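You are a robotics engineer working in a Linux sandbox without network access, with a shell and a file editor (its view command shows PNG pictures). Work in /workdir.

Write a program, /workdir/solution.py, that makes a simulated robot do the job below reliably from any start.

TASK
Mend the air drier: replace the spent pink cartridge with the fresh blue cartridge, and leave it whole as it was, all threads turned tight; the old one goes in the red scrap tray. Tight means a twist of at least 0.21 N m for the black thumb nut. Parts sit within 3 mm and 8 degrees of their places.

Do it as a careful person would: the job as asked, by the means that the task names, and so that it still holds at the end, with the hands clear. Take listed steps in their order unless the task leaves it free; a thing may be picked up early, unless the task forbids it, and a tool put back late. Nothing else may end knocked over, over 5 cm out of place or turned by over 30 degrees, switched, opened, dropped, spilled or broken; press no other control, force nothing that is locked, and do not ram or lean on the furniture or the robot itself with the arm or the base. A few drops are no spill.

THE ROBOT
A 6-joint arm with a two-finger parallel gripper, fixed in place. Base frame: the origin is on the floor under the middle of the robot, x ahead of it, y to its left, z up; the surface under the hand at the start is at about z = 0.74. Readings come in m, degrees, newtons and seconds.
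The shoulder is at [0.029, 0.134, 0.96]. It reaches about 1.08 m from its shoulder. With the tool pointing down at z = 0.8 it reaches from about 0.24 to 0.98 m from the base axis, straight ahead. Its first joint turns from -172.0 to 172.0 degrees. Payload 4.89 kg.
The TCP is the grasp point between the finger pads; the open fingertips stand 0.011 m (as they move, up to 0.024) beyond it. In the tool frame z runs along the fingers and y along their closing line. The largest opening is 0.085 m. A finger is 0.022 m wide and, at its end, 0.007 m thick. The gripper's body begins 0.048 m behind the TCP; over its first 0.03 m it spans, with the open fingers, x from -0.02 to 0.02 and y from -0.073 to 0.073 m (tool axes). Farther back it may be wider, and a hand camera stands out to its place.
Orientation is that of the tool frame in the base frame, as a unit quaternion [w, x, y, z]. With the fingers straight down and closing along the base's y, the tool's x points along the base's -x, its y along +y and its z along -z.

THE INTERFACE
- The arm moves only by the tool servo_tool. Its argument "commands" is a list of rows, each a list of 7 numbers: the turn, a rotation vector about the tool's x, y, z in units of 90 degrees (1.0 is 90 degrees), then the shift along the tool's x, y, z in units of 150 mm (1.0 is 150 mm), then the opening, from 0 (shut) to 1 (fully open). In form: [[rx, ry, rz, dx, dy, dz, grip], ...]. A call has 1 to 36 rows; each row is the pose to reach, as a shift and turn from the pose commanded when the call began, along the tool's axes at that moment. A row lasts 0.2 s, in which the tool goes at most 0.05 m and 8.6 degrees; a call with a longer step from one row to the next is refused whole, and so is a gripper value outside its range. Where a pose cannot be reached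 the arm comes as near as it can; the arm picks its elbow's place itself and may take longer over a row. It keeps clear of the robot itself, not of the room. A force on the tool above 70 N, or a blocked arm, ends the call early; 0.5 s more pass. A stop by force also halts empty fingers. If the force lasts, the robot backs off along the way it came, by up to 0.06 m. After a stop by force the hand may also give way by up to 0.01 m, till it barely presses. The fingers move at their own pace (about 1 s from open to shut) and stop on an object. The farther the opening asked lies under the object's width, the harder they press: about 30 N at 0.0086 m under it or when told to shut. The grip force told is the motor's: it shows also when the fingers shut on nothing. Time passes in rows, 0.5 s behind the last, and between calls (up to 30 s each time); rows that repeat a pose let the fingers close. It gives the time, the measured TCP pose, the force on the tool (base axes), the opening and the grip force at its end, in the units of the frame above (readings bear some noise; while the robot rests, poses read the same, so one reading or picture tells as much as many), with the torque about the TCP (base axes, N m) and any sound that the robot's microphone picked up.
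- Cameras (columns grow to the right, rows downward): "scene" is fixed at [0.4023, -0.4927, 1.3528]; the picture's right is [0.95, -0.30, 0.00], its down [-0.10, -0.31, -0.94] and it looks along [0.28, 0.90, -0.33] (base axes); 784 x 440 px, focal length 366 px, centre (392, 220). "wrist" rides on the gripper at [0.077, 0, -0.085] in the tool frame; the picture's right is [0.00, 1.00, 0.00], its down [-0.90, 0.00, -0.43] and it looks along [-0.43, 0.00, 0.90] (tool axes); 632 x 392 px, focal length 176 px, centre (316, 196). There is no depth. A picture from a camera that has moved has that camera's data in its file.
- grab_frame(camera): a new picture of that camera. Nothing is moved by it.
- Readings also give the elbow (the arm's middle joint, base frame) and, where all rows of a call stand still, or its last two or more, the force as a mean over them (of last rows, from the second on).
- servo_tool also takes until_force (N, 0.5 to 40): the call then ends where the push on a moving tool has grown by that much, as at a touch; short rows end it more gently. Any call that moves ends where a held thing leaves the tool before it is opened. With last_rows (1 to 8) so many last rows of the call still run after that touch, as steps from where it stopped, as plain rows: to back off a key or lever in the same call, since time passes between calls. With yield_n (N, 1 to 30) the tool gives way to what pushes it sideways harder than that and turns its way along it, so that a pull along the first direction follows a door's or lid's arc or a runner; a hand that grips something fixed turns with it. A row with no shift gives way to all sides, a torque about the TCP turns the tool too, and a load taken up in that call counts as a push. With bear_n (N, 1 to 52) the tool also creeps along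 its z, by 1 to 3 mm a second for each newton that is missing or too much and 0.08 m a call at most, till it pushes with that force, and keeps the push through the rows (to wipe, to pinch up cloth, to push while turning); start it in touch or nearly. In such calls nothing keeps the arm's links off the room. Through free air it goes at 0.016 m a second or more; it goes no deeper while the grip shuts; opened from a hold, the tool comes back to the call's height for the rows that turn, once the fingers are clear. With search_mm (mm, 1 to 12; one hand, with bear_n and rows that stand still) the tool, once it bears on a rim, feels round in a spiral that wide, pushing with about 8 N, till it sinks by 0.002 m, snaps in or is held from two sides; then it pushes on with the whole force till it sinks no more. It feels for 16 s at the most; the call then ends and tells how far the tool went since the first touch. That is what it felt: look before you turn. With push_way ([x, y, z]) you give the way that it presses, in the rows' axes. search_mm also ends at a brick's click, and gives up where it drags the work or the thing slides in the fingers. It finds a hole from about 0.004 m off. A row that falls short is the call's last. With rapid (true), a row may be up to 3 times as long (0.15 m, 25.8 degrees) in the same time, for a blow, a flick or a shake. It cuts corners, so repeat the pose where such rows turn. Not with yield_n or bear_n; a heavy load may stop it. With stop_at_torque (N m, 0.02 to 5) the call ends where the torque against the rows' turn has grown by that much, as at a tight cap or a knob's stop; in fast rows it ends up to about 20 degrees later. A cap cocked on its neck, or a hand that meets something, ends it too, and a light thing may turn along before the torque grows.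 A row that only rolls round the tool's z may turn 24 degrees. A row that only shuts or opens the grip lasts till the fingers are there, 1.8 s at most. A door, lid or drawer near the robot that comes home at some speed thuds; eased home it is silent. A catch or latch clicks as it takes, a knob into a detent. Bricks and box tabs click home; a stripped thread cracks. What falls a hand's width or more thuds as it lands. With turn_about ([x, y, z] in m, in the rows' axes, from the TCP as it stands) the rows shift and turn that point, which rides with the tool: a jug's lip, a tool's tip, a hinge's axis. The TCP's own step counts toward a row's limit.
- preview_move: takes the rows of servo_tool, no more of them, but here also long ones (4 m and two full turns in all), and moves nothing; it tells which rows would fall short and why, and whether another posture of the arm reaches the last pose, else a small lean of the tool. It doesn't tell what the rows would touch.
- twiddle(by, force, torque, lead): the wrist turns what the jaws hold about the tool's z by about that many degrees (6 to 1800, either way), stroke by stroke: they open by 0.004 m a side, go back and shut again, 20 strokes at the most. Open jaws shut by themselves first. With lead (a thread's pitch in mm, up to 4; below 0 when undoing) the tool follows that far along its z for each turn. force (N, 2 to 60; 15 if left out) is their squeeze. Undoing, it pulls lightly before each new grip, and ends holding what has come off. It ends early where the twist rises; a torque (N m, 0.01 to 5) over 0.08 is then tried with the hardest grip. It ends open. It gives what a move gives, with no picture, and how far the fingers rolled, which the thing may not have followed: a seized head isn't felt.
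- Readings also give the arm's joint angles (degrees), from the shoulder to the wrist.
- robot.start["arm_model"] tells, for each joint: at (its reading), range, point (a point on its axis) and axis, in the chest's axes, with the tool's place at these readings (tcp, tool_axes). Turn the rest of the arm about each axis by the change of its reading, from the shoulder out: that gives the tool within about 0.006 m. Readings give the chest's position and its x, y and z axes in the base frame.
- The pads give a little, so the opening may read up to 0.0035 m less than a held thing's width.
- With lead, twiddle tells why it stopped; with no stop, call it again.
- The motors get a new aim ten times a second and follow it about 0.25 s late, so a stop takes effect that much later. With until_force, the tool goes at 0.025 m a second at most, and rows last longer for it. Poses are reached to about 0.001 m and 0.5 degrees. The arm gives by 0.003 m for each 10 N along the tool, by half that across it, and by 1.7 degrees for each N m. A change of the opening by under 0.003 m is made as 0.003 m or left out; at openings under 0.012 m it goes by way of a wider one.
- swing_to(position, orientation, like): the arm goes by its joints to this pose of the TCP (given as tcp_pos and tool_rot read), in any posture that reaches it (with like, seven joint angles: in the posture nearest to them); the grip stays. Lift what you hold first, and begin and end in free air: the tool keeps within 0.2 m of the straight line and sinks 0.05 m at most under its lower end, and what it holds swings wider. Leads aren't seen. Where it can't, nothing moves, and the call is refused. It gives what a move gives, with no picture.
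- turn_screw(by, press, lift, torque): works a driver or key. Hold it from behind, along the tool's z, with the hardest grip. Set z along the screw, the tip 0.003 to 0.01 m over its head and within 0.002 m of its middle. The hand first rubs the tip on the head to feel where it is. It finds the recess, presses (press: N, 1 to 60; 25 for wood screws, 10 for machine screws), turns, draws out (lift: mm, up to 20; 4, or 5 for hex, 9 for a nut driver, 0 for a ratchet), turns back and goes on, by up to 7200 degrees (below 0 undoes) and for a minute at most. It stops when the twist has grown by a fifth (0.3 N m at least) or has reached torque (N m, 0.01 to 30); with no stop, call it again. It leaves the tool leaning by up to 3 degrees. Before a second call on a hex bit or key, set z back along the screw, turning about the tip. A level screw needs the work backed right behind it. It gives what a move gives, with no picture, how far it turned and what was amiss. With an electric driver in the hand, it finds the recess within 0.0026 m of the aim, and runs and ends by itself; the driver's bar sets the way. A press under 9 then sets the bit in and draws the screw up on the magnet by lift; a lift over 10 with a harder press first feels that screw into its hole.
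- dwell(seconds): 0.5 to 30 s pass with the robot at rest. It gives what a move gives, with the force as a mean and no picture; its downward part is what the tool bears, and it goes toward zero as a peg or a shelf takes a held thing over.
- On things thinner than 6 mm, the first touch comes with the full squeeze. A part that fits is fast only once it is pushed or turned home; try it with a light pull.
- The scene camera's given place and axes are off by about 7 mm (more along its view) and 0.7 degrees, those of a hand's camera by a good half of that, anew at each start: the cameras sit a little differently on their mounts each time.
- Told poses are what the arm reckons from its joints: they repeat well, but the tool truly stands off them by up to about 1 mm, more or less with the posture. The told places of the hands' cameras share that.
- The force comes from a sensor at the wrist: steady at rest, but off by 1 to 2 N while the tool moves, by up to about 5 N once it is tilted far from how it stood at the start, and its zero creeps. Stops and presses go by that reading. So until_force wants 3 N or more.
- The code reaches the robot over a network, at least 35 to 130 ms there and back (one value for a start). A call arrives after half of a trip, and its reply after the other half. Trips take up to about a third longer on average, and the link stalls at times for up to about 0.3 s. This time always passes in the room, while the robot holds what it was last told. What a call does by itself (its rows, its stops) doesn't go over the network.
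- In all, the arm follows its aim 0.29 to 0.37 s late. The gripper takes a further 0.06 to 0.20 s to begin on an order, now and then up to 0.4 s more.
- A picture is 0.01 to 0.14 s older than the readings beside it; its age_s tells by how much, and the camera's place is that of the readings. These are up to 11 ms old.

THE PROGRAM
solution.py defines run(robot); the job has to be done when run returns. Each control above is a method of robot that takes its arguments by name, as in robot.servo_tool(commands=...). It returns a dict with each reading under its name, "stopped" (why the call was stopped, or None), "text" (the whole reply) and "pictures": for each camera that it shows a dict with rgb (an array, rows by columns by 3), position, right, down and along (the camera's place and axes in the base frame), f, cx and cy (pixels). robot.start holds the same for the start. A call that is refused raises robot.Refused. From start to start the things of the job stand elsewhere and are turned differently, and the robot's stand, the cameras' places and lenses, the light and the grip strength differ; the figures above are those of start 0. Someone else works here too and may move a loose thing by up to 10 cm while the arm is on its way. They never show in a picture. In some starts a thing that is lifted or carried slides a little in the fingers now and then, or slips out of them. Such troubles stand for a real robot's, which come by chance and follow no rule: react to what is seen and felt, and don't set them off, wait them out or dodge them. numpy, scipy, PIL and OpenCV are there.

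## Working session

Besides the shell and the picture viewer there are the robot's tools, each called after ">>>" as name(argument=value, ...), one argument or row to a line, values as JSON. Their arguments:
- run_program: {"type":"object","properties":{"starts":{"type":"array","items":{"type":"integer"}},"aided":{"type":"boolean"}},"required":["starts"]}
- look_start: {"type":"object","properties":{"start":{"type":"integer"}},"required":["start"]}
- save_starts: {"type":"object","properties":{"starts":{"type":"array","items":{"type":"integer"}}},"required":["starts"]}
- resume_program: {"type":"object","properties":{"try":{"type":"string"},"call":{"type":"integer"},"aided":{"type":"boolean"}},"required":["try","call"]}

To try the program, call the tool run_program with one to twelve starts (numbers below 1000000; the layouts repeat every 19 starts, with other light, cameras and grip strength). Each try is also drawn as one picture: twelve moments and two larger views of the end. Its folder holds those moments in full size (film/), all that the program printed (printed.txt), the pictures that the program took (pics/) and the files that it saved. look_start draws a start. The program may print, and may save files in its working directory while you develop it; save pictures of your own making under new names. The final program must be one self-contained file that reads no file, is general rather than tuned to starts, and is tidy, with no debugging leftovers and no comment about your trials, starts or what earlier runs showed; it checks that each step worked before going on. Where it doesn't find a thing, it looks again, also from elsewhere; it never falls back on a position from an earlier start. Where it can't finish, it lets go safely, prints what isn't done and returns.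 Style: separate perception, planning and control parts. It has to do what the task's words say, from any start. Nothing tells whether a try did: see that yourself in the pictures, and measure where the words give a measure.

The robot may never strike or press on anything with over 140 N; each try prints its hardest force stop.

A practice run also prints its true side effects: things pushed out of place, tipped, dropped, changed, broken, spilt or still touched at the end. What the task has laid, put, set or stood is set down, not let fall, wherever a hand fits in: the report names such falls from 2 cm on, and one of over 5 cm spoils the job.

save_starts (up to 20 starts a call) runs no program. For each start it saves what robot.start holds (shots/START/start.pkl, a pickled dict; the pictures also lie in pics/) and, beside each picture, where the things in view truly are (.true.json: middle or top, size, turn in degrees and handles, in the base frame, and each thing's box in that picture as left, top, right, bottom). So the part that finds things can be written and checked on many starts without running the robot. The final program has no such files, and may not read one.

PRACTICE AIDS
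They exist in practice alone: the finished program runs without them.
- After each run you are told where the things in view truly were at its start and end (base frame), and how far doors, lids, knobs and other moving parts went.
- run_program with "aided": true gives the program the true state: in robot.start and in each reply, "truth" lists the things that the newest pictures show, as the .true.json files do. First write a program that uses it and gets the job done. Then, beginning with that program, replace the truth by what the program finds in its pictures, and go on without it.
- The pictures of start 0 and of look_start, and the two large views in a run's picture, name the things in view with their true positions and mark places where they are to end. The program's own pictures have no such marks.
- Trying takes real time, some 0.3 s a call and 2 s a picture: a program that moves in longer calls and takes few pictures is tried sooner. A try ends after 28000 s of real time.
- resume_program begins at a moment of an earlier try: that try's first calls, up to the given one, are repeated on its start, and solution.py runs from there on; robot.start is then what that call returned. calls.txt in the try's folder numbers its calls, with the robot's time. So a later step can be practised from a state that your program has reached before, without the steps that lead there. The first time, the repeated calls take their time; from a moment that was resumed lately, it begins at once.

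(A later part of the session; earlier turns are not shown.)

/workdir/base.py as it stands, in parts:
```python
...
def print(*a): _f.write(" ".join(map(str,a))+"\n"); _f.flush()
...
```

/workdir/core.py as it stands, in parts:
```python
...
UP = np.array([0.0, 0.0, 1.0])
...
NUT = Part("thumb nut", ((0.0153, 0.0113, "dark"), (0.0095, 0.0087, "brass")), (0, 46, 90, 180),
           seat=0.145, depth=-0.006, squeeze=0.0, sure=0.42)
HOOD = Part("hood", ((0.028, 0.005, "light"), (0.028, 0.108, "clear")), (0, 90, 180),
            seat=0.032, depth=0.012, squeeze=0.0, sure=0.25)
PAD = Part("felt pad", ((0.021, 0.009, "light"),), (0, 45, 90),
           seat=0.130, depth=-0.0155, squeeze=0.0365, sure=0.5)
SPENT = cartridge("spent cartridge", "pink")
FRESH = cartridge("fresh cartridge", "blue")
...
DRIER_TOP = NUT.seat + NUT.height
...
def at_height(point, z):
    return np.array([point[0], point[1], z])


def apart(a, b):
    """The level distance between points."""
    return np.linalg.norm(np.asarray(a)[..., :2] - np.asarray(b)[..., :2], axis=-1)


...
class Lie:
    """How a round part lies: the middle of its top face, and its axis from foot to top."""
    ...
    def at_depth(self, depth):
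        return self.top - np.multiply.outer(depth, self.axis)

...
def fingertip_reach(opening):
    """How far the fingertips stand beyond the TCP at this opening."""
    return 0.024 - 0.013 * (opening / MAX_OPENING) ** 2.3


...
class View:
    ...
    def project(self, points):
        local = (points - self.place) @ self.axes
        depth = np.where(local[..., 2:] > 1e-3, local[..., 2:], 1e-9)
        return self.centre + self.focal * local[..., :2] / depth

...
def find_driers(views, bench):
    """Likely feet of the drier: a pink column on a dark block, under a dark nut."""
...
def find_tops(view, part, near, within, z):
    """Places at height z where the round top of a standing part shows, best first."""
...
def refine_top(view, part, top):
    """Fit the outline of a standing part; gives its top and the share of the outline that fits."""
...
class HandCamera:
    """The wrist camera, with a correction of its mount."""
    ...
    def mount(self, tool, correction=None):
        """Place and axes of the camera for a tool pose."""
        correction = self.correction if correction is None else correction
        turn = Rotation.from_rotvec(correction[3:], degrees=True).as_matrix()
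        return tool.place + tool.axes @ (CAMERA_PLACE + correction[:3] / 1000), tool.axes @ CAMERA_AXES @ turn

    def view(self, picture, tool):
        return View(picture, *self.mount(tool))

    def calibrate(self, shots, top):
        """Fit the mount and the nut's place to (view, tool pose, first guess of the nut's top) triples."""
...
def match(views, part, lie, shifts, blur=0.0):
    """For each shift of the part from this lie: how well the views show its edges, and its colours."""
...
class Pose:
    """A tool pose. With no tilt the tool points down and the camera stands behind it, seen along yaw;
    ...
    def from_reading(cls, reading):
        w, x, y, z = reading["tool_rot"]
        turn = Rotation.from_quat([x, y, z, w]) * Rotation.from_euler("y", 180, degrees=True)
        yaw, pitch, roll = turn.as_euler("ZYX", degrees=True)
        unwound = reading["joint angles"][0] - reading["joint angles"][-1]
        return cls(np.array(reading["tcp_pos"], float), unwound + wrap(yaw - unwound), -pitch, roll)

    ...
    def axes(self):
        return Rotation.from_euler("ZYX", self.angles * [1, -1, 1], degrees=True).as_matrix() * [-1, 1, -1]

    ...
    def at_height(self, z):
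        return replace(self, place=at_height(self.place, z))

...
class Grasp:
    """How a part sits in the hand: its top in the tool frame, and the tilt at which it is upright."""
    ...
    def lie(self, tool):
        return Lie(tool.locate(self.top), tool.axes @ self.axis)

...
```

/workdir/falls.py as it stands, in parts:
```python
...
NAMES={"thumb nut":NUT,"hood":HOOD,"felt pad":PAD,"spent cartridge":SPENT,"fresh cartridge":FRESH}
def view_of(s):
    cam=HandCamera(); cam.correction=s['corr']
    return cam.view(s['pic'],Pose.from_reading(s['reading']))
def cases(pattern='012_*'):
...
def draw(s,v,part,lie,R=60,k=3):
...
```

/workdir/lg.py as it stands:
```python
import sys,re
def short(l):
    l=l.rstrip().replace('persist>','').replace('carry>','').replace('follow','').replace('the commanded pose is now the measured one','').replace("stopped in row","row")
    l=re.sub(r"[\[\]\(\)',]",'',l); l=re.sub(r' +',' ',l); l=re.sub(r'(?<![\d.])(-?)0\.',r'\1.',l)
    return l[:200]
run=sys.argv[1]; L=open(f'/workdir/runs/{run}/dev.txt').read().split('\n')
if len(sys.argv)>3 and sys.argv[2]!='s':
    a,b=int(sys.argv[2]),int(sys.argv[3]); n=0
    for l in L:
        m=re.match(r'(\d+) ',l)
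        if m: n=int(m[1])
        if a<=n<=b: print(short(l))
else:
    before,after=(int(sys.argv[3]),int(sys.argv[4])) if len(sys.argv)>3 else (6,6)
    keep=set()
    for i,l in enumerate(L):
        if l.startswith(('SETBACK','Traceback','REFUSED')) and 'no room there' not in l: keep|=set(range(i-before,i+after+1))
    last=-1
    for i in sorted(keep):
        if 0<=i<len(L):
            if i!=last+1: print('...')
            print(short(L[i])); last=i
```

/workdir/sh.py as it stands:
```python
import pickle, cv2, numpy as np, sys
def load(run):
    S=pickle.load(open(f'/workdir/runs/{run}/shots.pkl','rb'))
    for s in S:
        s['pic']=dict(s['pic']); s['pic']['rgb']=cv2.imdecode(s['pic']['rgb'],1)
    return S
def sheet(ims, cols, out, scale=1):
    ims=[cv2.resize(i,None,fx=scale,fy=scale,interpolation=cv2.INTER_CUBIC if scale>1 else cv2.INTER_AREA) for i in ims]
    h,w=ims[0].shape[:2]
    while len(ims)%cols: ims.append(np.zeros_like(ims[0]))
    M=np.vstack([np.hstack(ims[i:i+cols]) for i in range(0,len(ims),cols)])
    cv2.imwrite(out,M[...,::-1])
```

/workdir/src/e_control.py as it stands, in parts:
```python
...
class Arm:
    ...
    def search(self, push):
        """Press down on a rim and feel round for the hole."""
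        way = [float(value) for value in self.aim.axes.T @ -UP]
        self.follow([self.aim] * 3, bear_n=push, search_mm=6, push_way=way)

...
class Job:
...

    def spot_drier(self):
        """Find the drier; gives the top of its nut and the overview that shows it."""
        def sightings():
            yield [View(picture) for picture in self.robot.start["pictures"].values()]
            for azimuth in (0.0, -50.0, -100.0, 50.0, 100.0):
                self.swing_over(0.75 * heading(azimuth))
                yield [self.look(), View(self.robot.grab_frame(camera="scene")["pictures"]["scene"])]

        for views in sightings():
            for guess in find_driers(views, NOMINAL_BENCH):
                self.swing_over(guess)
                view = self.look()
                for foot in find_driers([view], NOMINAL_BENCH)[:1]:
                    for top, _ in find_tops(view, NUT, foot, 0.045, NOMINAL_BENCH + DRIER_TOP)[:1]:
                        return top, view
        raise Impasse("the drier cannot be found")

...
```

View /workdir/pics/a.png

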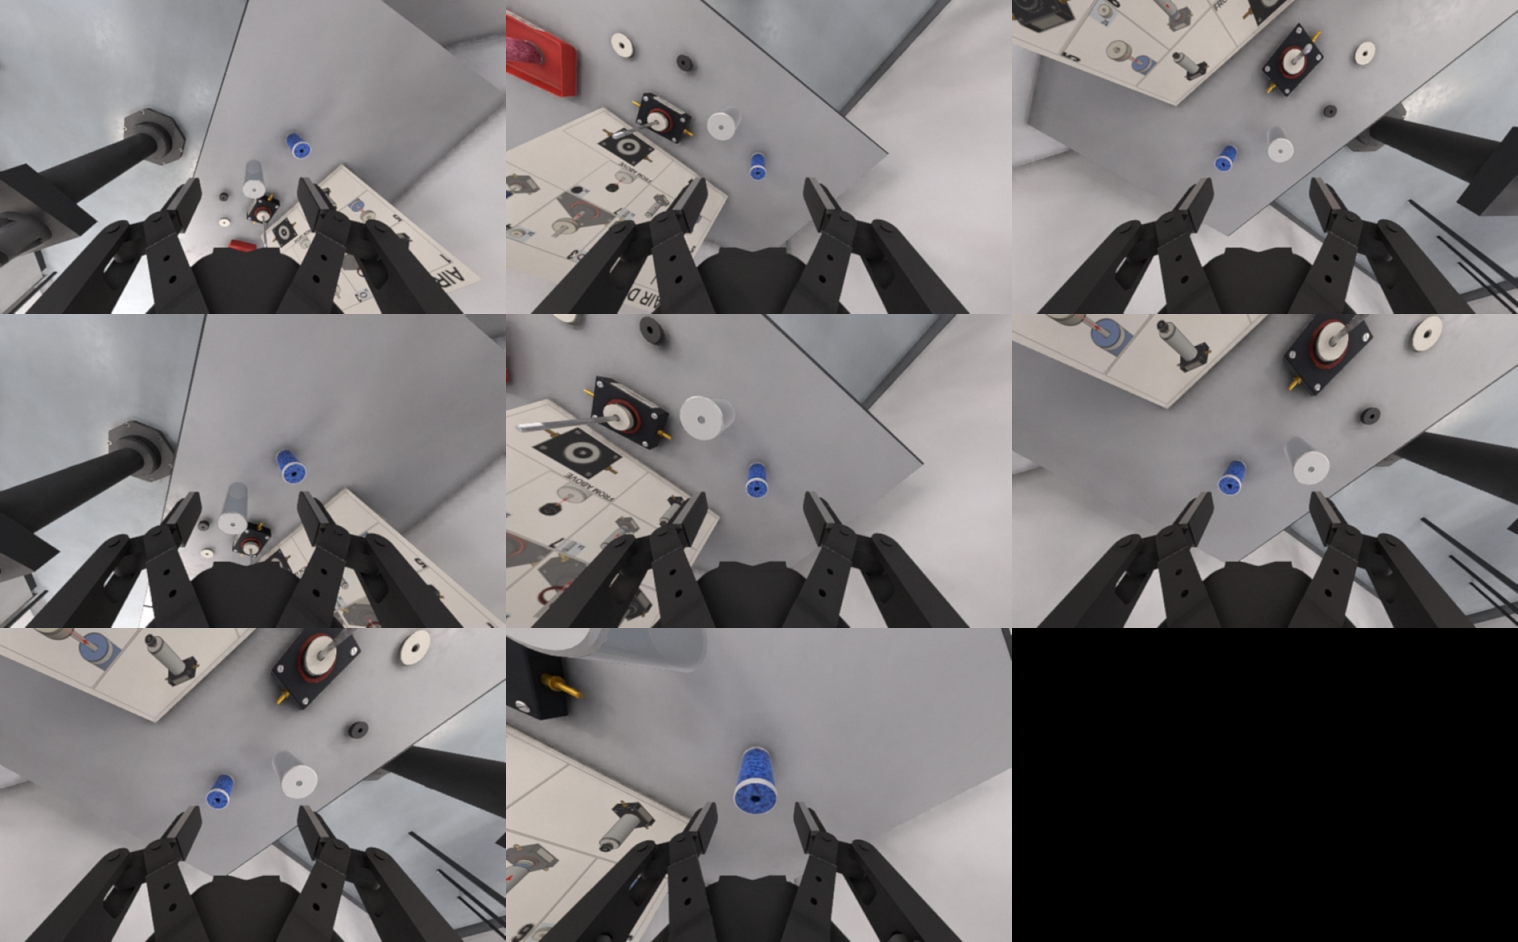

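```bash
cd /workdir && cat > losses.py <<'E'
import sys,re,glob,ast
import numpy as np
KEY={'thumb nut':'nut','hood':'hood','felt pad':'pad','spent cartridge':'pink','fresh cartridge':'blue'}
for pat in sys.argv[1:]:
  for d in sorted(glob.glob(f'/workdir/runs/{pat}_*')):
    L=open(d+'/dev.txt').read().split('\n')
    for i,l in enumerate(L):
        m=re.match('SETBACK the (.*) has left',l)
        if not m: continue
        k=KEY[m[1]]
        j=max(j for j in range(i) if re.match(r'\d+ t=',L[j]) and 'release' not in L[j])
        p=np.array(ast.literal_eval(re.search(r'\[.*?\]',L[j])[0])); where=L[j].split()[2].replace('persist>','').replace('>carry>follow','')
        end=None
        for x in L[j+1:i+14]:
            if x.startswith('      T'):
                for t in ast.literal_eval(x[7:].strip()):
                    if t[0]==k and not (k=='pad' and abs(t[1][2]-0.781)<0.002): end=t
        print(d.split('/')[-1],L[j].split()[0],k,where[-28:],'z',round(p[2],3),'->',end and (f'{np.linalg.norm(np.array(end[1][:2])-p[:2]):.3f} z {end[1][2]} tilt {end[2]}'))
E
python3 losses.py 013 014; python3 - <<'E'
from falls import *
for c in sorted(cases(),key=lambda c:c['part'].name):
    if c['part'] is not PAD:
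        t=c['truth']; h=[l.split()[-1] for l in open(f"runs/{c['run']}/dev.txt") if l.startswith('DROP '+c['part'].name)][0]
        print(c['part'].name[:5],f"{float(h):.2f}>{apart(t['centre'],c['drop']):.2f}/{t['tilt']}/{t['centre'][2]:.2f}" if t else f'{float(h):.2f}>gone',end='; ')
E
echo; python3 lg.py 014_start9 s 7 0;  python3 lg.py 014_start13 s 7 0
```

```text
013_start15 109 hood fit>slide_on>travel z 0.937 -> 0.007 z 0.797 tilt 0
013_start3 48 pad take_off>lift z 0.94 -> 0.002 z 0.92 tilt 0
013_start3 142 pad fit>slide_on>travel z 0.95 -> 0.009 z 0.744 tilt 0
013_start4 47 pad take_off>lift z 0.94 -> 0.001 z 0.92 tilt 0
014_start1 75 blue fit>slide_on>travel z 0.922 -> 0.002 z 0.782 tilt 0
014_start12 25 nut park>set_down>travel z 0.88 -> 0.302 z 0.01 tilt 0
014_start12 103 blue fit>slide_on>travel z 1.001 -> 0.010 z 0.782 tilt 0
014_start12 201 hood fit>slide_on>travel z 1.026 -> 0.127 z 0.768 tilt 90
014_start14 105 pad fit>slide_on>travel z 0.942 -> 0.001 z 0.874 tilt 0
014_start16 25 nut park>set_down>travel z 0.919 -> 0.036 z 0.753 tilt 46
014_start16 128 hood fit>slide_on>travel z 1.026 -> 0.008 z 0.797 tilt 0
014_start31 35 hood take_off>lift z 0.947 -> 0.001 z 0.973 tilt 0
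014_start31 71 pink scrap>travel z 1.005 -> 0.041 z 0.782 tilt 0
014_start31 111 blue fit>slide_on>travel z 0.999 -> 0.008 z 0.782 tilt 0
014_start5 49 pad park>set_down>travel z 0.949 -> 0.027 z 0.744 tilt 0
014_start5 86 blue fit>slide_on>travel z 0.976 -> 0.012 z 0.782 tilt 0
014_start7 25 nut park>set_down>travel z 0.792 -> 0.083 z 0.75 tilt 180
014_start7 69 pink scrap>take_off>lift z 0.962 -> 0.301 z 0.832 tilt 0
014_start7 167 hood fit>slide_on>travel z 0.972 -> 0.001 z 0.797 tilt 0
fresh 0.09>0.13/90/0.76; fresh 0.09>0.10/90/0.76; fresh 0.10>0.06/0/0.78; fresh 0.12>0.06/90/0.76; fresh 0.08>0.08/90/0.76; fresh 0.07>0.09/90/0.76; fresh 0.09>0.02/0/0.78; fresh 0.05>0.13/90/0.76; fresh 0.10>0.01/0/0.78; fresh 0.04>0.38/90/0.76; hood 0.06>0.02/0/0.80; hood 0.09>0.11/90/0.77; hood 0.11>0.02/0/0.80; hood 0.05>0.00/0/0.80; hood 0.05>0.02/0/0.80; hood 0.04>0.08/90/0.77; hood 0.11>0.07/90/0.77; hood 0.09>0.01/0/0.80; hood 0.04>0.01/0/0.80; hood 0.12>0.27/90/0.03; spent 0.05>0.08/90/0.76; spent 0.05>0.08/90/0.76; spent 0.04>0.04/90/0.76; spent 0.04>0.10/90/0.76; spent 0.03>0.08/90/0.76; spent 0.04>0.00/0/0.78; spent 0.04>0.07/90/0.76; spent 0.05>0.07/90/0.76; spent 0.05>0.00/0/0.78; spent 0.12>0.06/90/0.76; thumb 0.04>0.01/0/0.75; thumb 0.09>0.10/90/0.76; thumb 0.05>0.03/90/0.76; thumb 0.07>0.09/180/0.75; thumb 0.12>0.35/90/0.02; thumb 0.10>0.02/46/0.75; thumb 0.03>0.04/180/0.75; thumb 0.07>0.08/180/0.75; thumb 0.06>0.04/180/0.75; thumb 0.12>0.34/46/0.01; 
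...
83 t=384.7 recover>feel_seat>feel_top>grip> .7621 -.251 .9481 -30.1 -.1 -. F .28 -.19 -.52 w .016 .0
84 t=389.5 recover>feel_seat>feel_top>feel> .7626 -.2517 .8941 -30.1 -.1 -. F .0 -.1 .7 w .016 .1 row 20: TOUCH
85 t=391.1 recover>feel_seat>feel_top>move> .7615 -.2519 .9482 -30.1 .1 . F .0 -.2 -.7 w .016 .1
86 fit>fetch>refresh>look PIC wrist
87 t=393.3 fit>fetch>grip> .7617 -.2519 .9478 -30.1 .1 . F .0 -.09 -.54 w .07 .0
88 t=397.9 fit>fetch>travel> .5871 -.2728 .8038 -40.2 . -.1 F .2 -.1 -.3 w .07 .0
89 fit>fetch>refresh>look PIC wrist
SETBACK the felt pad is not where it was
...
83 t=374.7 recover>feel_seat>feel_top>grip> .7621 -.1821 .9487 -25.3 .2 .1 F .2 .43 -.33 w .0155 .0
84 t=379.4 recover>feel_seat>feel_top>feel> .7619 -.1826 .8941 -25.3 .1 .1 F -.2 -.4 1.1 w .0155 .0 row 20: TOUCH
85 t=380.9 recover>feel_seat>feel_top>move> .7625 -.1824 .948 -24.8 -.2 -. F .2 .3 -.6 w .0155 .0
86 fit>fetch>refresh>look PIC wrist
87 t=383.1 fit>fetch>grip> .7626 -.1824 .948 -24.8 -.3 -.1 F -.11 .17 -.52 w .0704 .1
88 t=387.6 fit>fetch>travel> .5711 -.2027 .8044 -35.7 -.3 .1 F .1 .1 .4 w .0704 .0
89 fit>fetch>refresh>look PIC wrist
SETBACK the felt pad is not where it was
```

```bash
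cd /workdir && python3 - <<'E'
from falls import *
ims=[]
for r in ('014_start1','014_start7','014_start9','014_start13'):
    L=open(f'runs/{r}/dev.txt').read().split('\n'); S={s['n']:s for s in load(r)}
    for i,l in enumerate(L):
        if 'felt pad is not where' in l:
            n=[int(x.split()[0]) for x in L[:i] if 'PIC' in x][-1]; s=S[n]; v=view_of(s)
            tr=[t['centre'] for t in s['truth'] if t['name']=='felt pad']
            near=at_height(s['reading']['tcp_pos'],s['drier'][2])
            c=find_tops(v,PAD,near,0.13,near[2]+PAD.height)
            print(r,n,near.round(3),tr,[(t.round(3),round(sc,3),round(refine_top(v,PAD,t)[1],2)) for t,sc in c])
            ims.append(s['pic']['rgb'])
sheet(ims,3,'pics/a.png',0.8)
E
python3 lg.py 014_start12 196 275 | grep -v "study>" | cut -c1-170
```

```text
014_start1 111 [ 0.559 -0.199  0.741] [[0.798, -0.218, 0.781], [0.586, -0.141, 0.744]] [(array([ 0.585, -0.145,  0.75 ]), 0.482, np.float64(0.71))]
014_start7 110 [ 0.692 -0.365  0.741] [[0.693, -0.364, 0.744]] [(array([ 0.694, -0.365,  0.75 ]), 0.396, np.float64(0.65))]
014_start7 127 [ 0.694 -0.363  0.741] [[0.693, -0.364, 0.744]] [(array([ 0.696, -0.365,  0.75 ]), 0.396, np.float64(0.71))]
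014_start9 89 [ 0.587 -0.273  0.74 ] [[0.587, -0.273, 0.744]] [(array([ 0.589, -0.273,  0.749]), 0.399, np.float64(0.65))]
014_start13 89 [ 0.571 -0.203  0.741] [[0.572, -0.203, 0.744]] [(array([ 0.573, -0.203,  0.75 ]), 0.42, np.float64(0.68))]
196 t=718.9 fit>fetch>travel> .7531 -.128 .909 -21.6 .1 . F .55 -.6 -.12 w .085 .3
197 fit>fetch>refresh>look PIC wrist
198 t=723.3 fit>fetch>take>feel> .7534 -.1271 .8417 -21.6 -. . F .5 -.3 .3 w .085 .0
199 t=725.9 fit>fetch>take>grip> .7534 -.1271 .8417 -21.6 -. .1 F .33 -.57 .4 w .0551 42.3
 T hood .753 -.127 .797 0
200 t=727.5 fit>fetch>lift> .7534 -.1269 .8665 -21.6 .1 . F .2 .1 -1.2 w .0551 43.1
 T hood .753 -.127 .821 0
201 t=731.2 fit>slide_on>travel> .7892 -.1845 1.0263 -24.5 -.1 .1 F -.3 -.3 .1 w .014 1.3 heard: thud | row 14: the held thing left the tool; 
 T hood .717 -.289 .768 90
202 t=733.5 check_hold>release>grip> .7892 -.1846 1.0261 -24.6 -.1 -. F -.09 -.32 -.39 w .0788 .1
203 t=735.9 check_hold>release>lift> .7893 -.1846 1.0931 -24.6 -.1 -. F -.3 -.5 -.4 w .0788 .1
SETBACK the hood has left the fingers
204 t=737.3 recover>grip> .7893 -.1845 1.093 -24.6 -.1 -. F -.19 -.29 -.39 w .0853 .0
 T pad .833 -.253 .781 0
 T pad .833 -.253 .781 0
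217 fit>fetch>refresh>look PIC wrist
218 t=783.4 fit>fetch>grip> .6939 -.3459 .9673 65.6 -.1 .1 F .05 .17 .13 w .0853 .1
SETBACK the hood does not stand
219 t=784.8 fit>fetch>rescue>grip> .6939 -.3459 .9673 65.6 -.1 .1 F .07 .13 .14 w .0785 .1
220 t=791.6 fetch>rescue>travel> .7062 -.3228 .8477 -110.2 -30.2 . F 1.0 .2 -1.0 w .0785 .0
221 t=796.0 fetch>rescue>take>feel> .7066 -.3228 .778 -110.2 -30.2 . F 1.3 .1 -1.1 w .0785 .0
222 t=797.7 fetch>rescue>take>grip> .7067 -.3229 .7782 -110.7 -30.3 .1 F 1.02 .71 .6 w .0547 42.5
 T hood .719 -.29 .767 90
223 t=799.7 fetch>rescue>lift> .7066 -.3228 .8177 -110.5 -30.1 .1 F .8 .0 -2.6 w .0547 42.9
 T hood .719 -.289 .807 90
224 fetch>rescue>park>refresh>look PIC wrist
225 t=805.0 park>set_down>travel> .7459 -.1249 .8569 -21.1 60.5 -.3 F -.36 -.61 -.38 w .0547 42.5
 T hood .756 -.13 .821 1
226 rescue>park>set_down>inspect_grasp>look PIC wrist
227 t=807.7 park>set_down>lower>feel> .7466 -.1253 .8329 -21.1 60.5 -.3 F .0 -1.0 1.0 w .0547 42.8 row 9: TOUCH
 T hood .757 -.13 .797 1
228 t=809.2 park>set_down>release>grip> .7466 -.1253 .8329 -21.1 60.5 -.3 F -.01 -.49 .66 w .0785 .0
 T hood .757 -.13 .797 0
229 t=811.6 set_down>release>lift> .7466 -.1251 .8994 -21.1 60.5 -.3 F .1 -.4 -.5 w .0785 .1
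230 fetch>rescue>park>set_down>look PIC wrist
231 t=813.3 recover>grip> .7466 -.1252 .8993 -21.1 60.5 -.3 F -.04 -.56 -.28 w .0853 .1
 T pad .833 -.253 .781 0
 T pad .833 -.253 .874 0
244 fit>fetch>refresh>look PIC wrist
245 t=857.9 fit>fetch>grip> .7421 -.2107 1.0135 78.4 .1 .1 F -.01 .19 .27 w .0853 .1
246 t=862.4 fit>fetch>travel> .7558 -.1295 .9086 -21.5 .2 -.1 F .49 -.32 .14 w .0853 .1
247 fit>fetch>refresh>look PIC wrist
248 t=866.8 fit>fetch>take>feel> .7566 -.1304 .842 -21.5 .2 -.1 F .4 -.2 .3 w .0853 .0
249 t=868.8 fit>fetch>take>grip> .7566 -.1303 .8421 -21.5 .2 . F .14 -.25 .31 w .0547 42.9
 T hood .757 -.131 .797 0
250 t=870.4 fit>fetch>lift> .7567 -.1302 .867 -21.5 .2 -.1 F .3 -.4 -.7 w .0547 35.8
 T hood .757 -.13 .797 1
251 t=875.6 fit>slide_on>travel> .8333 -.2528 1.0196 -27.5 -.1 -.1 F .0 -.4 .0 w .0547 42.5
 T hood .834 -.252 .949 1
252 fit>slide_on>inspect_grasp>look PIC wrist
253 t=877.8 fit>slide_on>travel> .8333 -.2528 1.0197 -27.5 -.1 -.1 F .06 -.31 -.29 w .0547 43.5
 T hood .834 -.252 .95 1
254 t=885.0 fit>slide_on>lower>feel> .8332 -.2531 .8991 -27.5 .1 -.2 F -.9 -1.0 1.4 w .0547 43.1 row 33: TOUCH
 T hood .834 -.253 .829 1
255 t=902.4 fit>slide_on>search> .8312 -.252 .8989 -26.5 1.7 -.2 F .3 -.76 3.83 w .0547 43.2 the tool went since the first touch: -.0022 .0004 .0001
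 T hood .832 -.253 .829 0
256 t=903.5 fit>slide_on>lower>feel> .8313 -.2518 .8989 -26.5 1.8 -.3 F 5.1 -2.9 .1 w .0547 43.5 row 3: TOUCH
257 t=920.9 fit>slide_on>search> .833 -.2527 .8989 -27.1 .8 .1 F .48 -.84 3.78 w .0547 43.1 the tool went since the first touch: .0016 -.0005 .0
 T seal .834 -.253 .77 0 hood .833 -.253 .829 0
258 t=922.1 fit>slide_on>lower>feel> .8332 -.2527 .8989 -27.2 .7 -.1 F -.2 -.9 .2 w .0547 43.3 row 2: TOUCH
259 t=925.6 fit>slide_on>lift> .8327 -.2529 1.0196 -27.2 .6 .1 F .1 -.5 -1.2 w .0547 42.9
 T hood .833 -.253 .949 1
260 t=927.6 fit>slide_on>travel> .8328 -.253 1.0198 -27.7 -.1 .1 F .37 -.37 -.88 w .0547 43.0
 T hood .832 -.253 .95 1
261 fit>slide_on>inspect_grasp>look PIC wrist
262 t=929.8 fit>slide_on>travel> .8328 -.253 1.0198 -27.7 -.1 .1 F .43 -.41 -.86 w .0547 42.7
263 t=936.9 fit>slide_on>lower>feel> .8336 -.2533 .9018 -27.7 -. .1 F .1 -.4 .6 w .0547 42.9 row 32: TOUCH
 T hood .833 -.253 .829 1
264 t=954.3 fit>slide_on>search> .8323 -.2521 .9017 -28.8 1.4 -.2 F .27 -.5 3.82 w .0547 42.9 the tool went since the first touch: -.0012 .0015 -.0003
 T hood .833 -.253 .829 0
265 t=955.5 fit>slide_on>lower>feel> .8322 -.2518 .9017 -29. 1.5 -.3 F .9 -1.1 .6 w .0547 43.1 row 3: TOUCH
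266 t=972.8 fit>slide_on>search> .8328 -.2526 .9016 -31. .3 .5 F .04 -.76 3.82 w .0547 42.8 the tool went since the first touch: .0007 -.0011 -.0002
267 t=974.0 fit>slide_on>lower>feel> .8325 -.2525 .9016 -30.9 .6 .4 F -.4 -.4 .9 w .0547 43.0 row 2: TOUCH
268 t=977.3 fit>slide_on>lift> .8322 -.2531 1.0196 -30.9 .1 .8 F .4 .0 -1.2 w .0547 42.6
 T hood .833 -.253 .947 1
SETBACK the hood does not go onto the rod
269 park>refresh>look PIC wrist
270 t=982.7 park>set_down>travel> .7534 -.1284 .8694 -21.7 -.4 . F -1.1 -.5 4.5 w .0547 42.9
 T hood .753 -.129 .797 0
271 park>set_down>inspect_grasp>look PIC wrist
272 t=984.1 park>set_down>lower>feel> .7533 -.1284 .8694 -21.7 -.2 -. F .4 -.7 1.0 w .0547 42.5 row 3: TOUCH
273 t=985.6 park>set_down>release>grip> .7533 -.1283 .8694 -21.7 -.2 -. F .33 -.3 .35 w .0785 .0
274 t=988.0 set_down>release>lift> .753 -.128 .9361 -21.7 -.2 -. F -.3 -.5 -.6 w .0785 .1
275 park>set_down>look PIC wrist
 T pad .833 -.253 .781 0
```

View /workdir/pics/a.png

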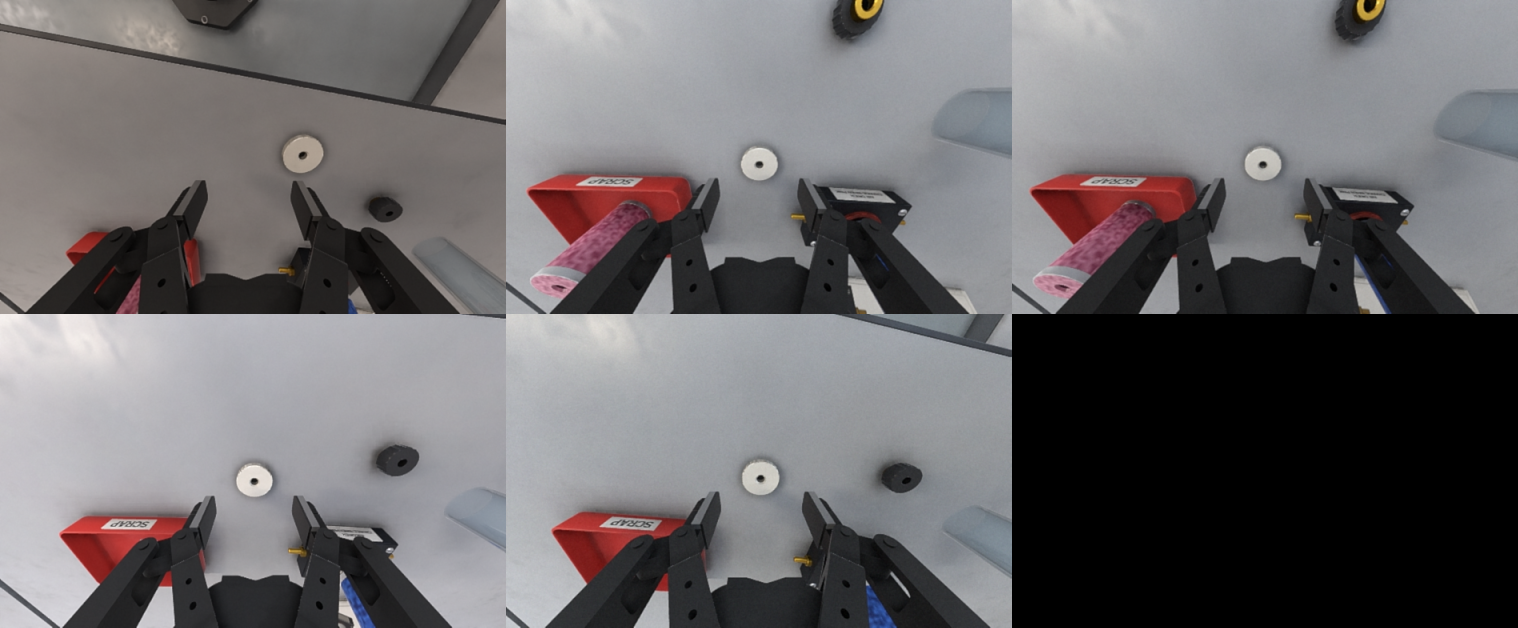

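```bash
cd /workdir && cat > t5.py <<'E'
from falls import *
SH={"thumb nut":"black thumb nut","hood":"clear drier hood","felt pad":"felt pad","spent cartridge":"spent pink cartridge","fresh cartridge":"fresh blue cartridge"}
def held(pats):
    for pat in pats:
        for d in sorted(glob.glob(f'runs/{pat}_*')):
            r=d.split('/')[1]
            for s in load(r):
                if s['grasp'] and s['truth'] and s['reading']['finger_force']>1:
                    part=NAMES[s['grasp'][0]]; g=Grasp(part,s['grasp'][1],s['grasp'][2]); T=Pose.from_reading(s['reading'])
                    tr=[t for t in s['truth'] if t['name']==SH[part.name] and np.linalg.norm(t['centre']-T.place)<0.1]
                    if tr: yield r,s,part,g,T,tr[0]
if __name__=='__main__':
    rows={}
    for r,s,part,g,T,tr in held(sys.argv[1:]):
        e=(tr['centre']-g.lie(T).at_depth(part.height/2))@T.axes*1000
        rows.setdefault(part.name,[]).append((r,s['n'],e,tr['tilt'],g.lie(T).lean))
    for k,v in rows.items():
        E=np.array([x[2] for x in v]); print(k,len(v),'median',np.median(E,0).round(1),'mad',np.median(abs(E-np.median(E,0)),0).round(1))
        print('   ','; '.join(f"{x[0][:3]}.{x[0][9:]}#{x[1]} {x[2].round(0)} t{x[3]}" for x in v if np.abs(x[2]-np.median(E,0)).max()>2.2 or abs(x[3]-x[4])>3))
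E
python3 t5.py 013 014
```

```text
thumb nut 49 median [ 0.1 -0.2  1.6] mad [0.4 0.3 0.9]
    013.3#26 [ 0. -2. -4.] t1; 014.1#170 [ 0. -0. -2.] t0; 014.16#169 [-0. -1. -1.] t46; 014.16#171 [-1. -1. -1.] t32; 014.16#184 [ 1.  1. -2.] t0
hood 53 median [-0.2 -0.2  0.5] mad [0.4 0.4 0.4]
    014.12#224 [-1. -0.  4.] t90; 014.12#226 [-2. -1.  4.] t1; 014.12#252 [-0.  1. 26.] t1; 014.12#261 [ 1. -0. 25.] t1; 014.12#269 [-0. -0. 28.] t1; 014.12#271 [-0. -1. 28.] t0
felt pad 45 median [ 0.1 -0.1  0.8] mad [0.5 0.3 0.2]
    
spent cartridge 33 median [-0.1 -0.   0.7] mad [0.4 0.4 0.4]
    014.12#91 [0. 0. 4.] t0; 014.7#85 [-1. -0.  3.] t0
fresh cartridge 15 median [ 0.5 -0.3  0.6] mad [0.6 0.3 0.5]
    013.4#87 [-1. -1. 23.] t1; 014.13#77 [ 1. -0.  4.] t0; 014.9#77 [ 0. -1. -2.] t0
```

```bash
cd /workdir && cat > t6.py <<'E'
from t5 import *
import core
def standing(pats):
    for pat in pats:
        for d in sorted(glob.glob(f'runs/{pat}_*')):
            r=d.split('/')[1]
            for s in load(r):
                if s['truth'] and s.get('drier') is not None and s['cam']=='wrist' and ('refresh' in s['where'] or s['where'].endswith('set_down>look')):
                    for k,name in SH.items():
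                        part=NAMES[k]
                        for t in s['truth']:
                            if t['name']==name and t['tilt']<2 and t['foot_top_z'][0]<0.746 and apart(t['centre'],s['reading']['tcp_pos'])<0.02 and not s['grasp']:
                                yield r,s,part,t
if __name__=='__main__':
    D=list(standing(sys.argv[1:]))
    old=core.face_shape
    for label,fs in (('now',old),('top',lambda p:(p.radius,0.0) if p.looks=='light' else old(p)),('2mm',lambda p:(p.radius,0.002) if p.looks=='light' else old(p))):
        core.face_shape=fs
        for part in (PAD,HOOD)+((NUT,FRESH,SPENT) if label=='now' else ()):
            E=[]
            for r,s,p,t in D:
                if p is not part: continue
                v=view_of(s); z=s['drier'][2]+part.height+(0.004 if part is SPENT else 0)
                c=find_tops(v,part,np.array(t['centre']),0.03,z)
                if not c: E.append([np.nan]*3); continue
                top,sh=refine_top(v,part,c[0][0]); T=Pose.from_reading(s['reading'])
                E.append([*(((top-t['centre'])@T.axes)[:2]*1000),sh])
            E=np.array(E); print(label,part.name,len(E),'none',np.isnan(E[:,0]).sum(),'bias',np.nanmean(E[:,:2],0).round(2),'sd',np.nanstd(E[:,:2],0).round(2),'share',np.sort(E[:,2])[[0,1,2,5,len(E)//2]].round(2))
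E
python3 t6.py 013 014
```

```text
now felt pad 38 none 0 bias [-1.2   0.14] sd [0.72 0.59] share [0.64 0.65 0.65 0.69 0.79]
now hood 40 none 0 bias [-1.01 -0.28] sd [6.92 1.71] share [0.26 0.86 0.88 0.92 0.99]
now thumb nut 31 none 0 bias [0.32 0.22] sd [1.81 0.5 ] share [0.85 0.85 0.88 0.89 0.92]
now fresh cartridge 36 none 0 bias [-4.69  0.38] sd [3.66 0.56] share [1. 1. 1. 1. 1.]
now spent cartridge 33 none 0 bias [-0.14  0.14] sd [0.47 0.75] share [0.85 0.9  0.97 0.99 1.  ]
top felt pad 38 none 0 bias [0.19 0.17] sd [0.41 0.55] share [0.93 0.93 0.93 0.94 0.99]
top hood 40 none 1 bias [0.9  0.06] sd [0.56 0.55] share [0.85 0.9  0.92 0.93 0.97]
2mm felt pad 38 none 0 bias [-0.2   0.18] sd [0.42 0.55] share [0.9  0.92 0.93 0.93 0.99]
2mm hood 40 none 1 bias [0.58 0.06] sd [0.56 0.54] share [0.9  0.93 0.93 0.94 1.  ]
```

```bash
cd /workdir && python3 - <<'E'
from t6 import *
for r,s,p,t in standing(['013','014']):
    if p in (FRESH,NUT):
        v=view_of(s); z=s['drier'][2]+p.height
        c=find_tops(v,p,np.array(t['centre']),0.03,z)
        top,sh=refine_top(v,p,c[0][0]); T=Pose.from_reading(s['reading'])
        e=((top-t['centre'])@T.axes)[:2]*1000
        if np.abs(e).max()>1.3: print(p.name[:5],r,s['n'],e.round(1),round(T.place[2],3),round(T.tilt),round(sh,2),end='; ')
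E
```

```text
thumb 013_start3 30 [-0.   1.4] 0.812 0 0.89; fresh 013_start3 96 [-0.2  1.8] 0.879 0 1.0; thumb 013_start3 197 [0.3 1.6] 0.815 0 0.96; fresh 014_start12 99 [-7.6 -0.1] 0.881 10 1.0; fresh 014_start12 122 [-7.9  0.1] 0.842 10 1.0; fresh 014_start12 143 [-7.9  0.6] 0.842 10 1.0; fresh 014_start12 163 [-7.7 -0.1] 0.879 10 1.0; fresh 014_start16 85 [-8.6 -0.4] 0.879 10 1.0; fresh 014_start16 87 [-8.8 -0.7] 0.88 10 1.0; fresh 014_start31 105 [-6.6  0.3] 0.878 10 1.0; fresh 014_start31 107 [-6.8  0.4] 0.878 10 1.0; fresh 014_start31 130 [-7.9 -0.2] 0.841 11 1.0; fresh 014_start31 151 [-7.8 -0.2] 0.841 10 1.0; fresh 014_start31 171 [-7.3  0.1] 0.879 10 1.0; fresh 014_start5 82 [-7.   0.8] 0.876 10 1.0; fresh 014_start5 105 [-7.4  1. ] 0.85 10 1.0; fresh 014_start5 126 [-7.3  0.5] 0.851 10 1.0; fresh 014_start5 147 [-6.9  1.1] 0.85 10 1.0; fresh 014_start5 168 [-6.4  0.5] 0.85 10 1.0; fresh 014_start5 189 [-6.9  0.4] 0.85 10 1.0; fresh 014_start5 210 [-6.4  0.9] 0.85 10 1.0; fresh 014_start5 231 [-7.8  0.4] 0.851 10 1.0; fresh 014_start5 252 [-7.4  1.2] 0.85 10 1.0; fresh 014_start5 273 [-7.7  1.1] 0.851 10 1.0; fresh 014_start5 294 [-7.2  1. ] 0.85 10 1.0; fresh 014_start5 315 [-7.4  0.7] 0.85 10 1.0; thumb 014_start7 240 [7.  0.1] 0.814 -44 1.0; thumb 014_start7 241 [6.9 0.1] 0.814 -44 1.0; 
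```

```bash
cd /workdir && cat > t7.py <<'E'
from t5 import *
rows={}
for r,s,part,g,T,tr in held(sys.argv[1:]):
    lie=g.lie(T)
    if lie.lean>10: continue
    true=(lie.at_depth(part.height/2)[2]-tr['centre'][2])*1000
    v=view_of(s); slack=part.depth+fingertip_reach(2*part.radius)
    sl=np.arange(-0.005,slack+0.003,0.0005); out=[]
    for blur,xs,ys in ((0.6,[0],[0]),(1.2,[0],[0]),(0.8,[0],[-.001,0,.001]),(0.8,[-.001,0,.001],[-.001,0,.001])):
        e=np.max([match([v],part,lie,-UP*sl[:,None]+T.axes@[x,y,0],blur)[0] for x in xs for y in ys],axis=0)
        out.append(sl[e.argmax()]*1000-true)
    rows.setdefault(part.name,[]).append((r,s['n'],true,out))
for k,v in rows.items():
    E=np.array([x[3] for x in v]); print(k,len(v),'bias',np.median(E,0).round(1),'sd',E.std(0).round(1),'max',abs(E-np.median(E,0)).max(0).round(1))
    print('   ','; '.join(f"{x[0][:3]}.{x[0][9:]}#{x[1]} true {x[2]:.0f} {np.round(x[3],0)}" for x in v if x[2]>5 or np.abs(x[3]-np.median(E,0)).max()>4))
E
python3 t7.py 013 014
```

```text
thumb nut 45 bias [-0.3 -0.3 -0.3 -0. ] sd [1.1 1.  1.  1.2] max [3.8 3.3 3.3 3.8]
    
hood 52 bias [0.2 0.4 0.2 1.2] sd [1.2 1.1 1.2 1. ] max [4.4 4.2 4.4 3.5]
    014.12#252 true 26 [0. 0. 0. 1.]; 014.12#261 true 25 [1. 1. 1. 2.]; 014.12#269 true 28 [1. 1. 1. 2.]; 014.12#271 true 28 [0. 1. 1. 2.]; 014.16#46 true 0 [5. 5. 5. 5.]
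felt pad 45 bias [-0.4 -0.4 -0.3  1.1] sd [1.9 1.2 1.6 1.1] max [7.2 3.3 6.4 3.4]
    014.13#50 true 1 [ 7. -0. -0.  2.]; 014.16#62 true 1 [-2. -2.  6.  1.]
spent cartridge 33 bias [-0.3 -0.3 -0.3 -0.9] sd [1.2 1.2 1.2 1.5] max [4.2 4.2 4.2 5.2]
    014.16#73 true 0 [4. 4. 4. 4.]; 014.16#75 true 1 [3. 3. 3. 4.]; 014.16#77 true 0 [3. 4. 4. 4.]
fresh cartridge 15 bias [0.2 0.2 0.2 0.2] sd [1.  0.9 1.  1.1] max [3.5 3.  3.5 3.9]
    013.4#87 true 23 [ 0. -0. -0.  1.]
```

```bash
cd /workdir && cat > calerr.py <<'E'
import sys,glob,re,numpy as np
from sh import load
for pat in sys.argv[1:]:
  for d in sorted(glob.glob(f'runs/{pat}_*')):
    r=d.split('/')[1]; S=load(r)
    tr=[t['centre'] for s in S[:3] for t in s['truth'] or [] if 'hood' in t['name']]
    if tr: print(r,np.round((S[-1]['drier']-[*tr[0][:2],0.74])*1000,1),np.round(S[-1]['corr'],1), S[0]['pic']['f'])
E
python3 calerr.py 013 014
```

```text
013_start15 [0.1 0.6 1. ] [-2.6 -1.8  6.3  0.2  0.1  0.6] 175.6
013_start3 [1.  0.8 0.1] [ 0.7  1.7  7.4 -0.  -0.   0.2] 175.6
013_start4 [-0.1 -0.5  0.4] [-1.6  5.3 -1.8  0.3  0.1 -0.2] 175.6
013_start8 [-0.4 -0.5  0.3] [-1.3  0.3 -2.3  0.1  0.1 -0.3] 175.6
014_start1 [-0.7  1.   0.6] [-2.3  2.   6.   0.1  0.4 -0.3] 175.6
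014_start12 [0.2 0.1 0.8] [ 5.6 -0.8 -5.8 -0.1 -0.4 -0. ] 175.6
014_start13 [ 0.3 -0.4  0.6] [-3.7 -3.6  2.5  0.5  0.5  0.1] 175.6
014_start14 [-0.7  0.1 -0.2] [-1.2  0.9 -4.6  0.2  0.1 -0.1] 175.6
014_start16 [ 0.2 -0.3  0.3] [-8.2 -1.7 14.4  0.2 -0.5 -2.4] 175.6
014_start17 [-0.1  0.1  0.4] [ 4.   1.2  0.1  0.3 -0.1  0.2] 175.6
014_start18 [-0.   0.3  0.4] [ 1.4  1.4  1.4  0.1 -0.   0.1] 175.6
014_start31 [-0.3 -0.   0.4] [-2.6 -0.3 -3.9  0.2 -0.5  0.5] 175.6
014_start40 [-0.  -0.1  0.6] [ 2.2  2.  -1.3  0.2  0.2 -0. ] 175.6
014_start5 [-0.8  0.4 -0.2] [ 0.1  3.1 -4.9 -0.4 -0.   0.2] 175.6
014_start7 [-0.2  0.5  0.8] [ 0.3 -1.2 -2.   0.4  0.5 -0. ] 175.6
014_start9 [0.4 1.  0.3] [ 5.3 -0.5 -1.9 -0.1 -0.2  0.6] 175.6
```

```bash
cd /workdir && cat > t8.py <<'E'
from t5 import *
import core
core.face_shape=(lambda old:(lambda p:(p.radius,0.0015) if p.looks=='light' else old(p)))(core.face_shape)
for r in sys.argv[1:]:
    S=load(r); obs=[]
    for s in S:
        if not s['truth'] or s['cam']!='wrist': continue
        s=dict(s,corr=S[-1]['corr']); v=view_of(s); T=Pose.from_reading(s['reading'])
        for k,name in SH.items():
            part=NAMES[k]
            for t in s['truth']:
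                if t['name']==name and t['tilt']<1 and (t['foot_top_z'][0]<0.742 or part is NUT) and not (s['grasp'] and s['grasp'][0]==k):
                    top=np.array(t['centre'])+UP*part.height/2
                    if np.linalg.norm(top-v.place)>0.3: continue
                    c=find_tops(v,part,top,0.012,top[2])
                    if c:
                        f,sh=refine_top(v,part,c[0][0])
                        if sh>0.85: obs.append((v,T,top,v.project(f)))
    cam=HandCamera()
    def mis(x):
        e=[]
        for v,T,top,px in obs:
            v.place,v.axes=cam.mount(T,x); e.append(v.project(top)-px)
        return np.concatenate(e)
    f=least_squares(mis,S[-1]['corr'],loss='soft_l1')
    print(r,len(obs),S[-1]['corr'].round(1),f.x.round(1),np.abs(mis(S[-1]['corr'])).mean().round(2),np.abs(f.fun).mean().round(2))
E
python3 t8.py 014_start16 014_start12 013_start3 013_start15 014_start7
```

```text
014_start16 28 [-8.2 -1.7 14.4  0.2 -0.5 -2.4] [-4.3 -2.8  8.1  0.4  0.2 -0.1] 2.59 0.29
014_start12 37 [ 5.6 -0.8 -5.8 -0.1 -0.4 -0. ] [ 5.  -0.9 -5.   0.  -0.4  0. ] 0.39 0.26
013_start3 55 [ 0.7  1.7  7.4 -0.  -0.   0.2] [ 1.   0.7  7.7 -0.  -0.1  0.3] 0.85 0.53
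013_start15 29 [-2.6 -1.8  6.3  0.2  0.1  0.6] [-2.9 -2.5  7.2  0.3  0.2  0.3] 0.66 0.36
014_start7 38 [ 0.3 -1.2 -2.   0.4  0.5 -0. ] [-0.1 -1.2 -0.9  0.4  0.4 -0.2] 0.53 0.36
```

```bash
cd /workdir && cat > t9.py <<'E'
from falls import *
def replay(r,show=False):
    S=[s for s in load(r) if ('survey' in s['where'] or 'spot_drier' in s['where']) and s['cam']=='wrist']
    cam=HandCamera(); V=[(cam.view(s['pic'],Pose.from_reading(s['reading'])),Pose.from_reading(s['reading'])) for s in S]
    v=V[0][0]; foot=find_driers([v],0.74)[0]; top=find_tops(v,NUT,foot,0.045,0.74+DRIER_TOP)[0][0]
    shots=[(v,V[0][1],top)]
    for v,T in V[1:]: shots+=[(v,T,seen) for seen,_ in find_tops(v,NUT,top,0.025,top[2])[:1]]
    if show: print([np.round((g-top)*1000,1)[:2] for _,_,g in shots])
    top,fit=cam.calibrate(shots,top)
    if show: print(cam.correction.round(1),fit.round(2))
    top,fit=cam.calibrate(shots,at_height(top,0.9053))
    print(r,len(V),len(shots),cam.correction.round(1),fit.round(2))
    if show: sheet([draw(s,v,NUT,Lie(top,UP),R=40,k=4) for s,(v,_,_) in zip(S,shots)],6,'pics/a.png')
if __name__=='__main__':
    for r in sys.argv[1:]: replay(r,len(sys.argv)==2)
E
python3 t9.py 012_start16 014_start12; python3 t9.py 014_start16
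```

```text
012_start16 6 6 [-8.6 -2.  14.   0.4 -0.3 -2.3] [0.65 0.72 0.21 0.94 0.86 0.83]
014_start12 6 6 [ 5.6 -0.8 -5.4 -0.1 -0.4 -0. ] [1.   0.99 0.97 0.89 0.9  0.93]
[array([0., 0.]), array([-2.,  2.]), array([-9., -3.]), array([-4., -4.]), array([-6., -4.]), array([-2.,  1.])]
[-4.5 -2.7  8.8  0.3  0.1 -0. ] [1.   0.96 0.85 0.76 0.86 0.79]
014_start16 6 6 [-8.2 -1.7 14.4  0.2 -0.5 -2.4] [0.67 0.74 0.21 0.86 0.88 0.82]
```

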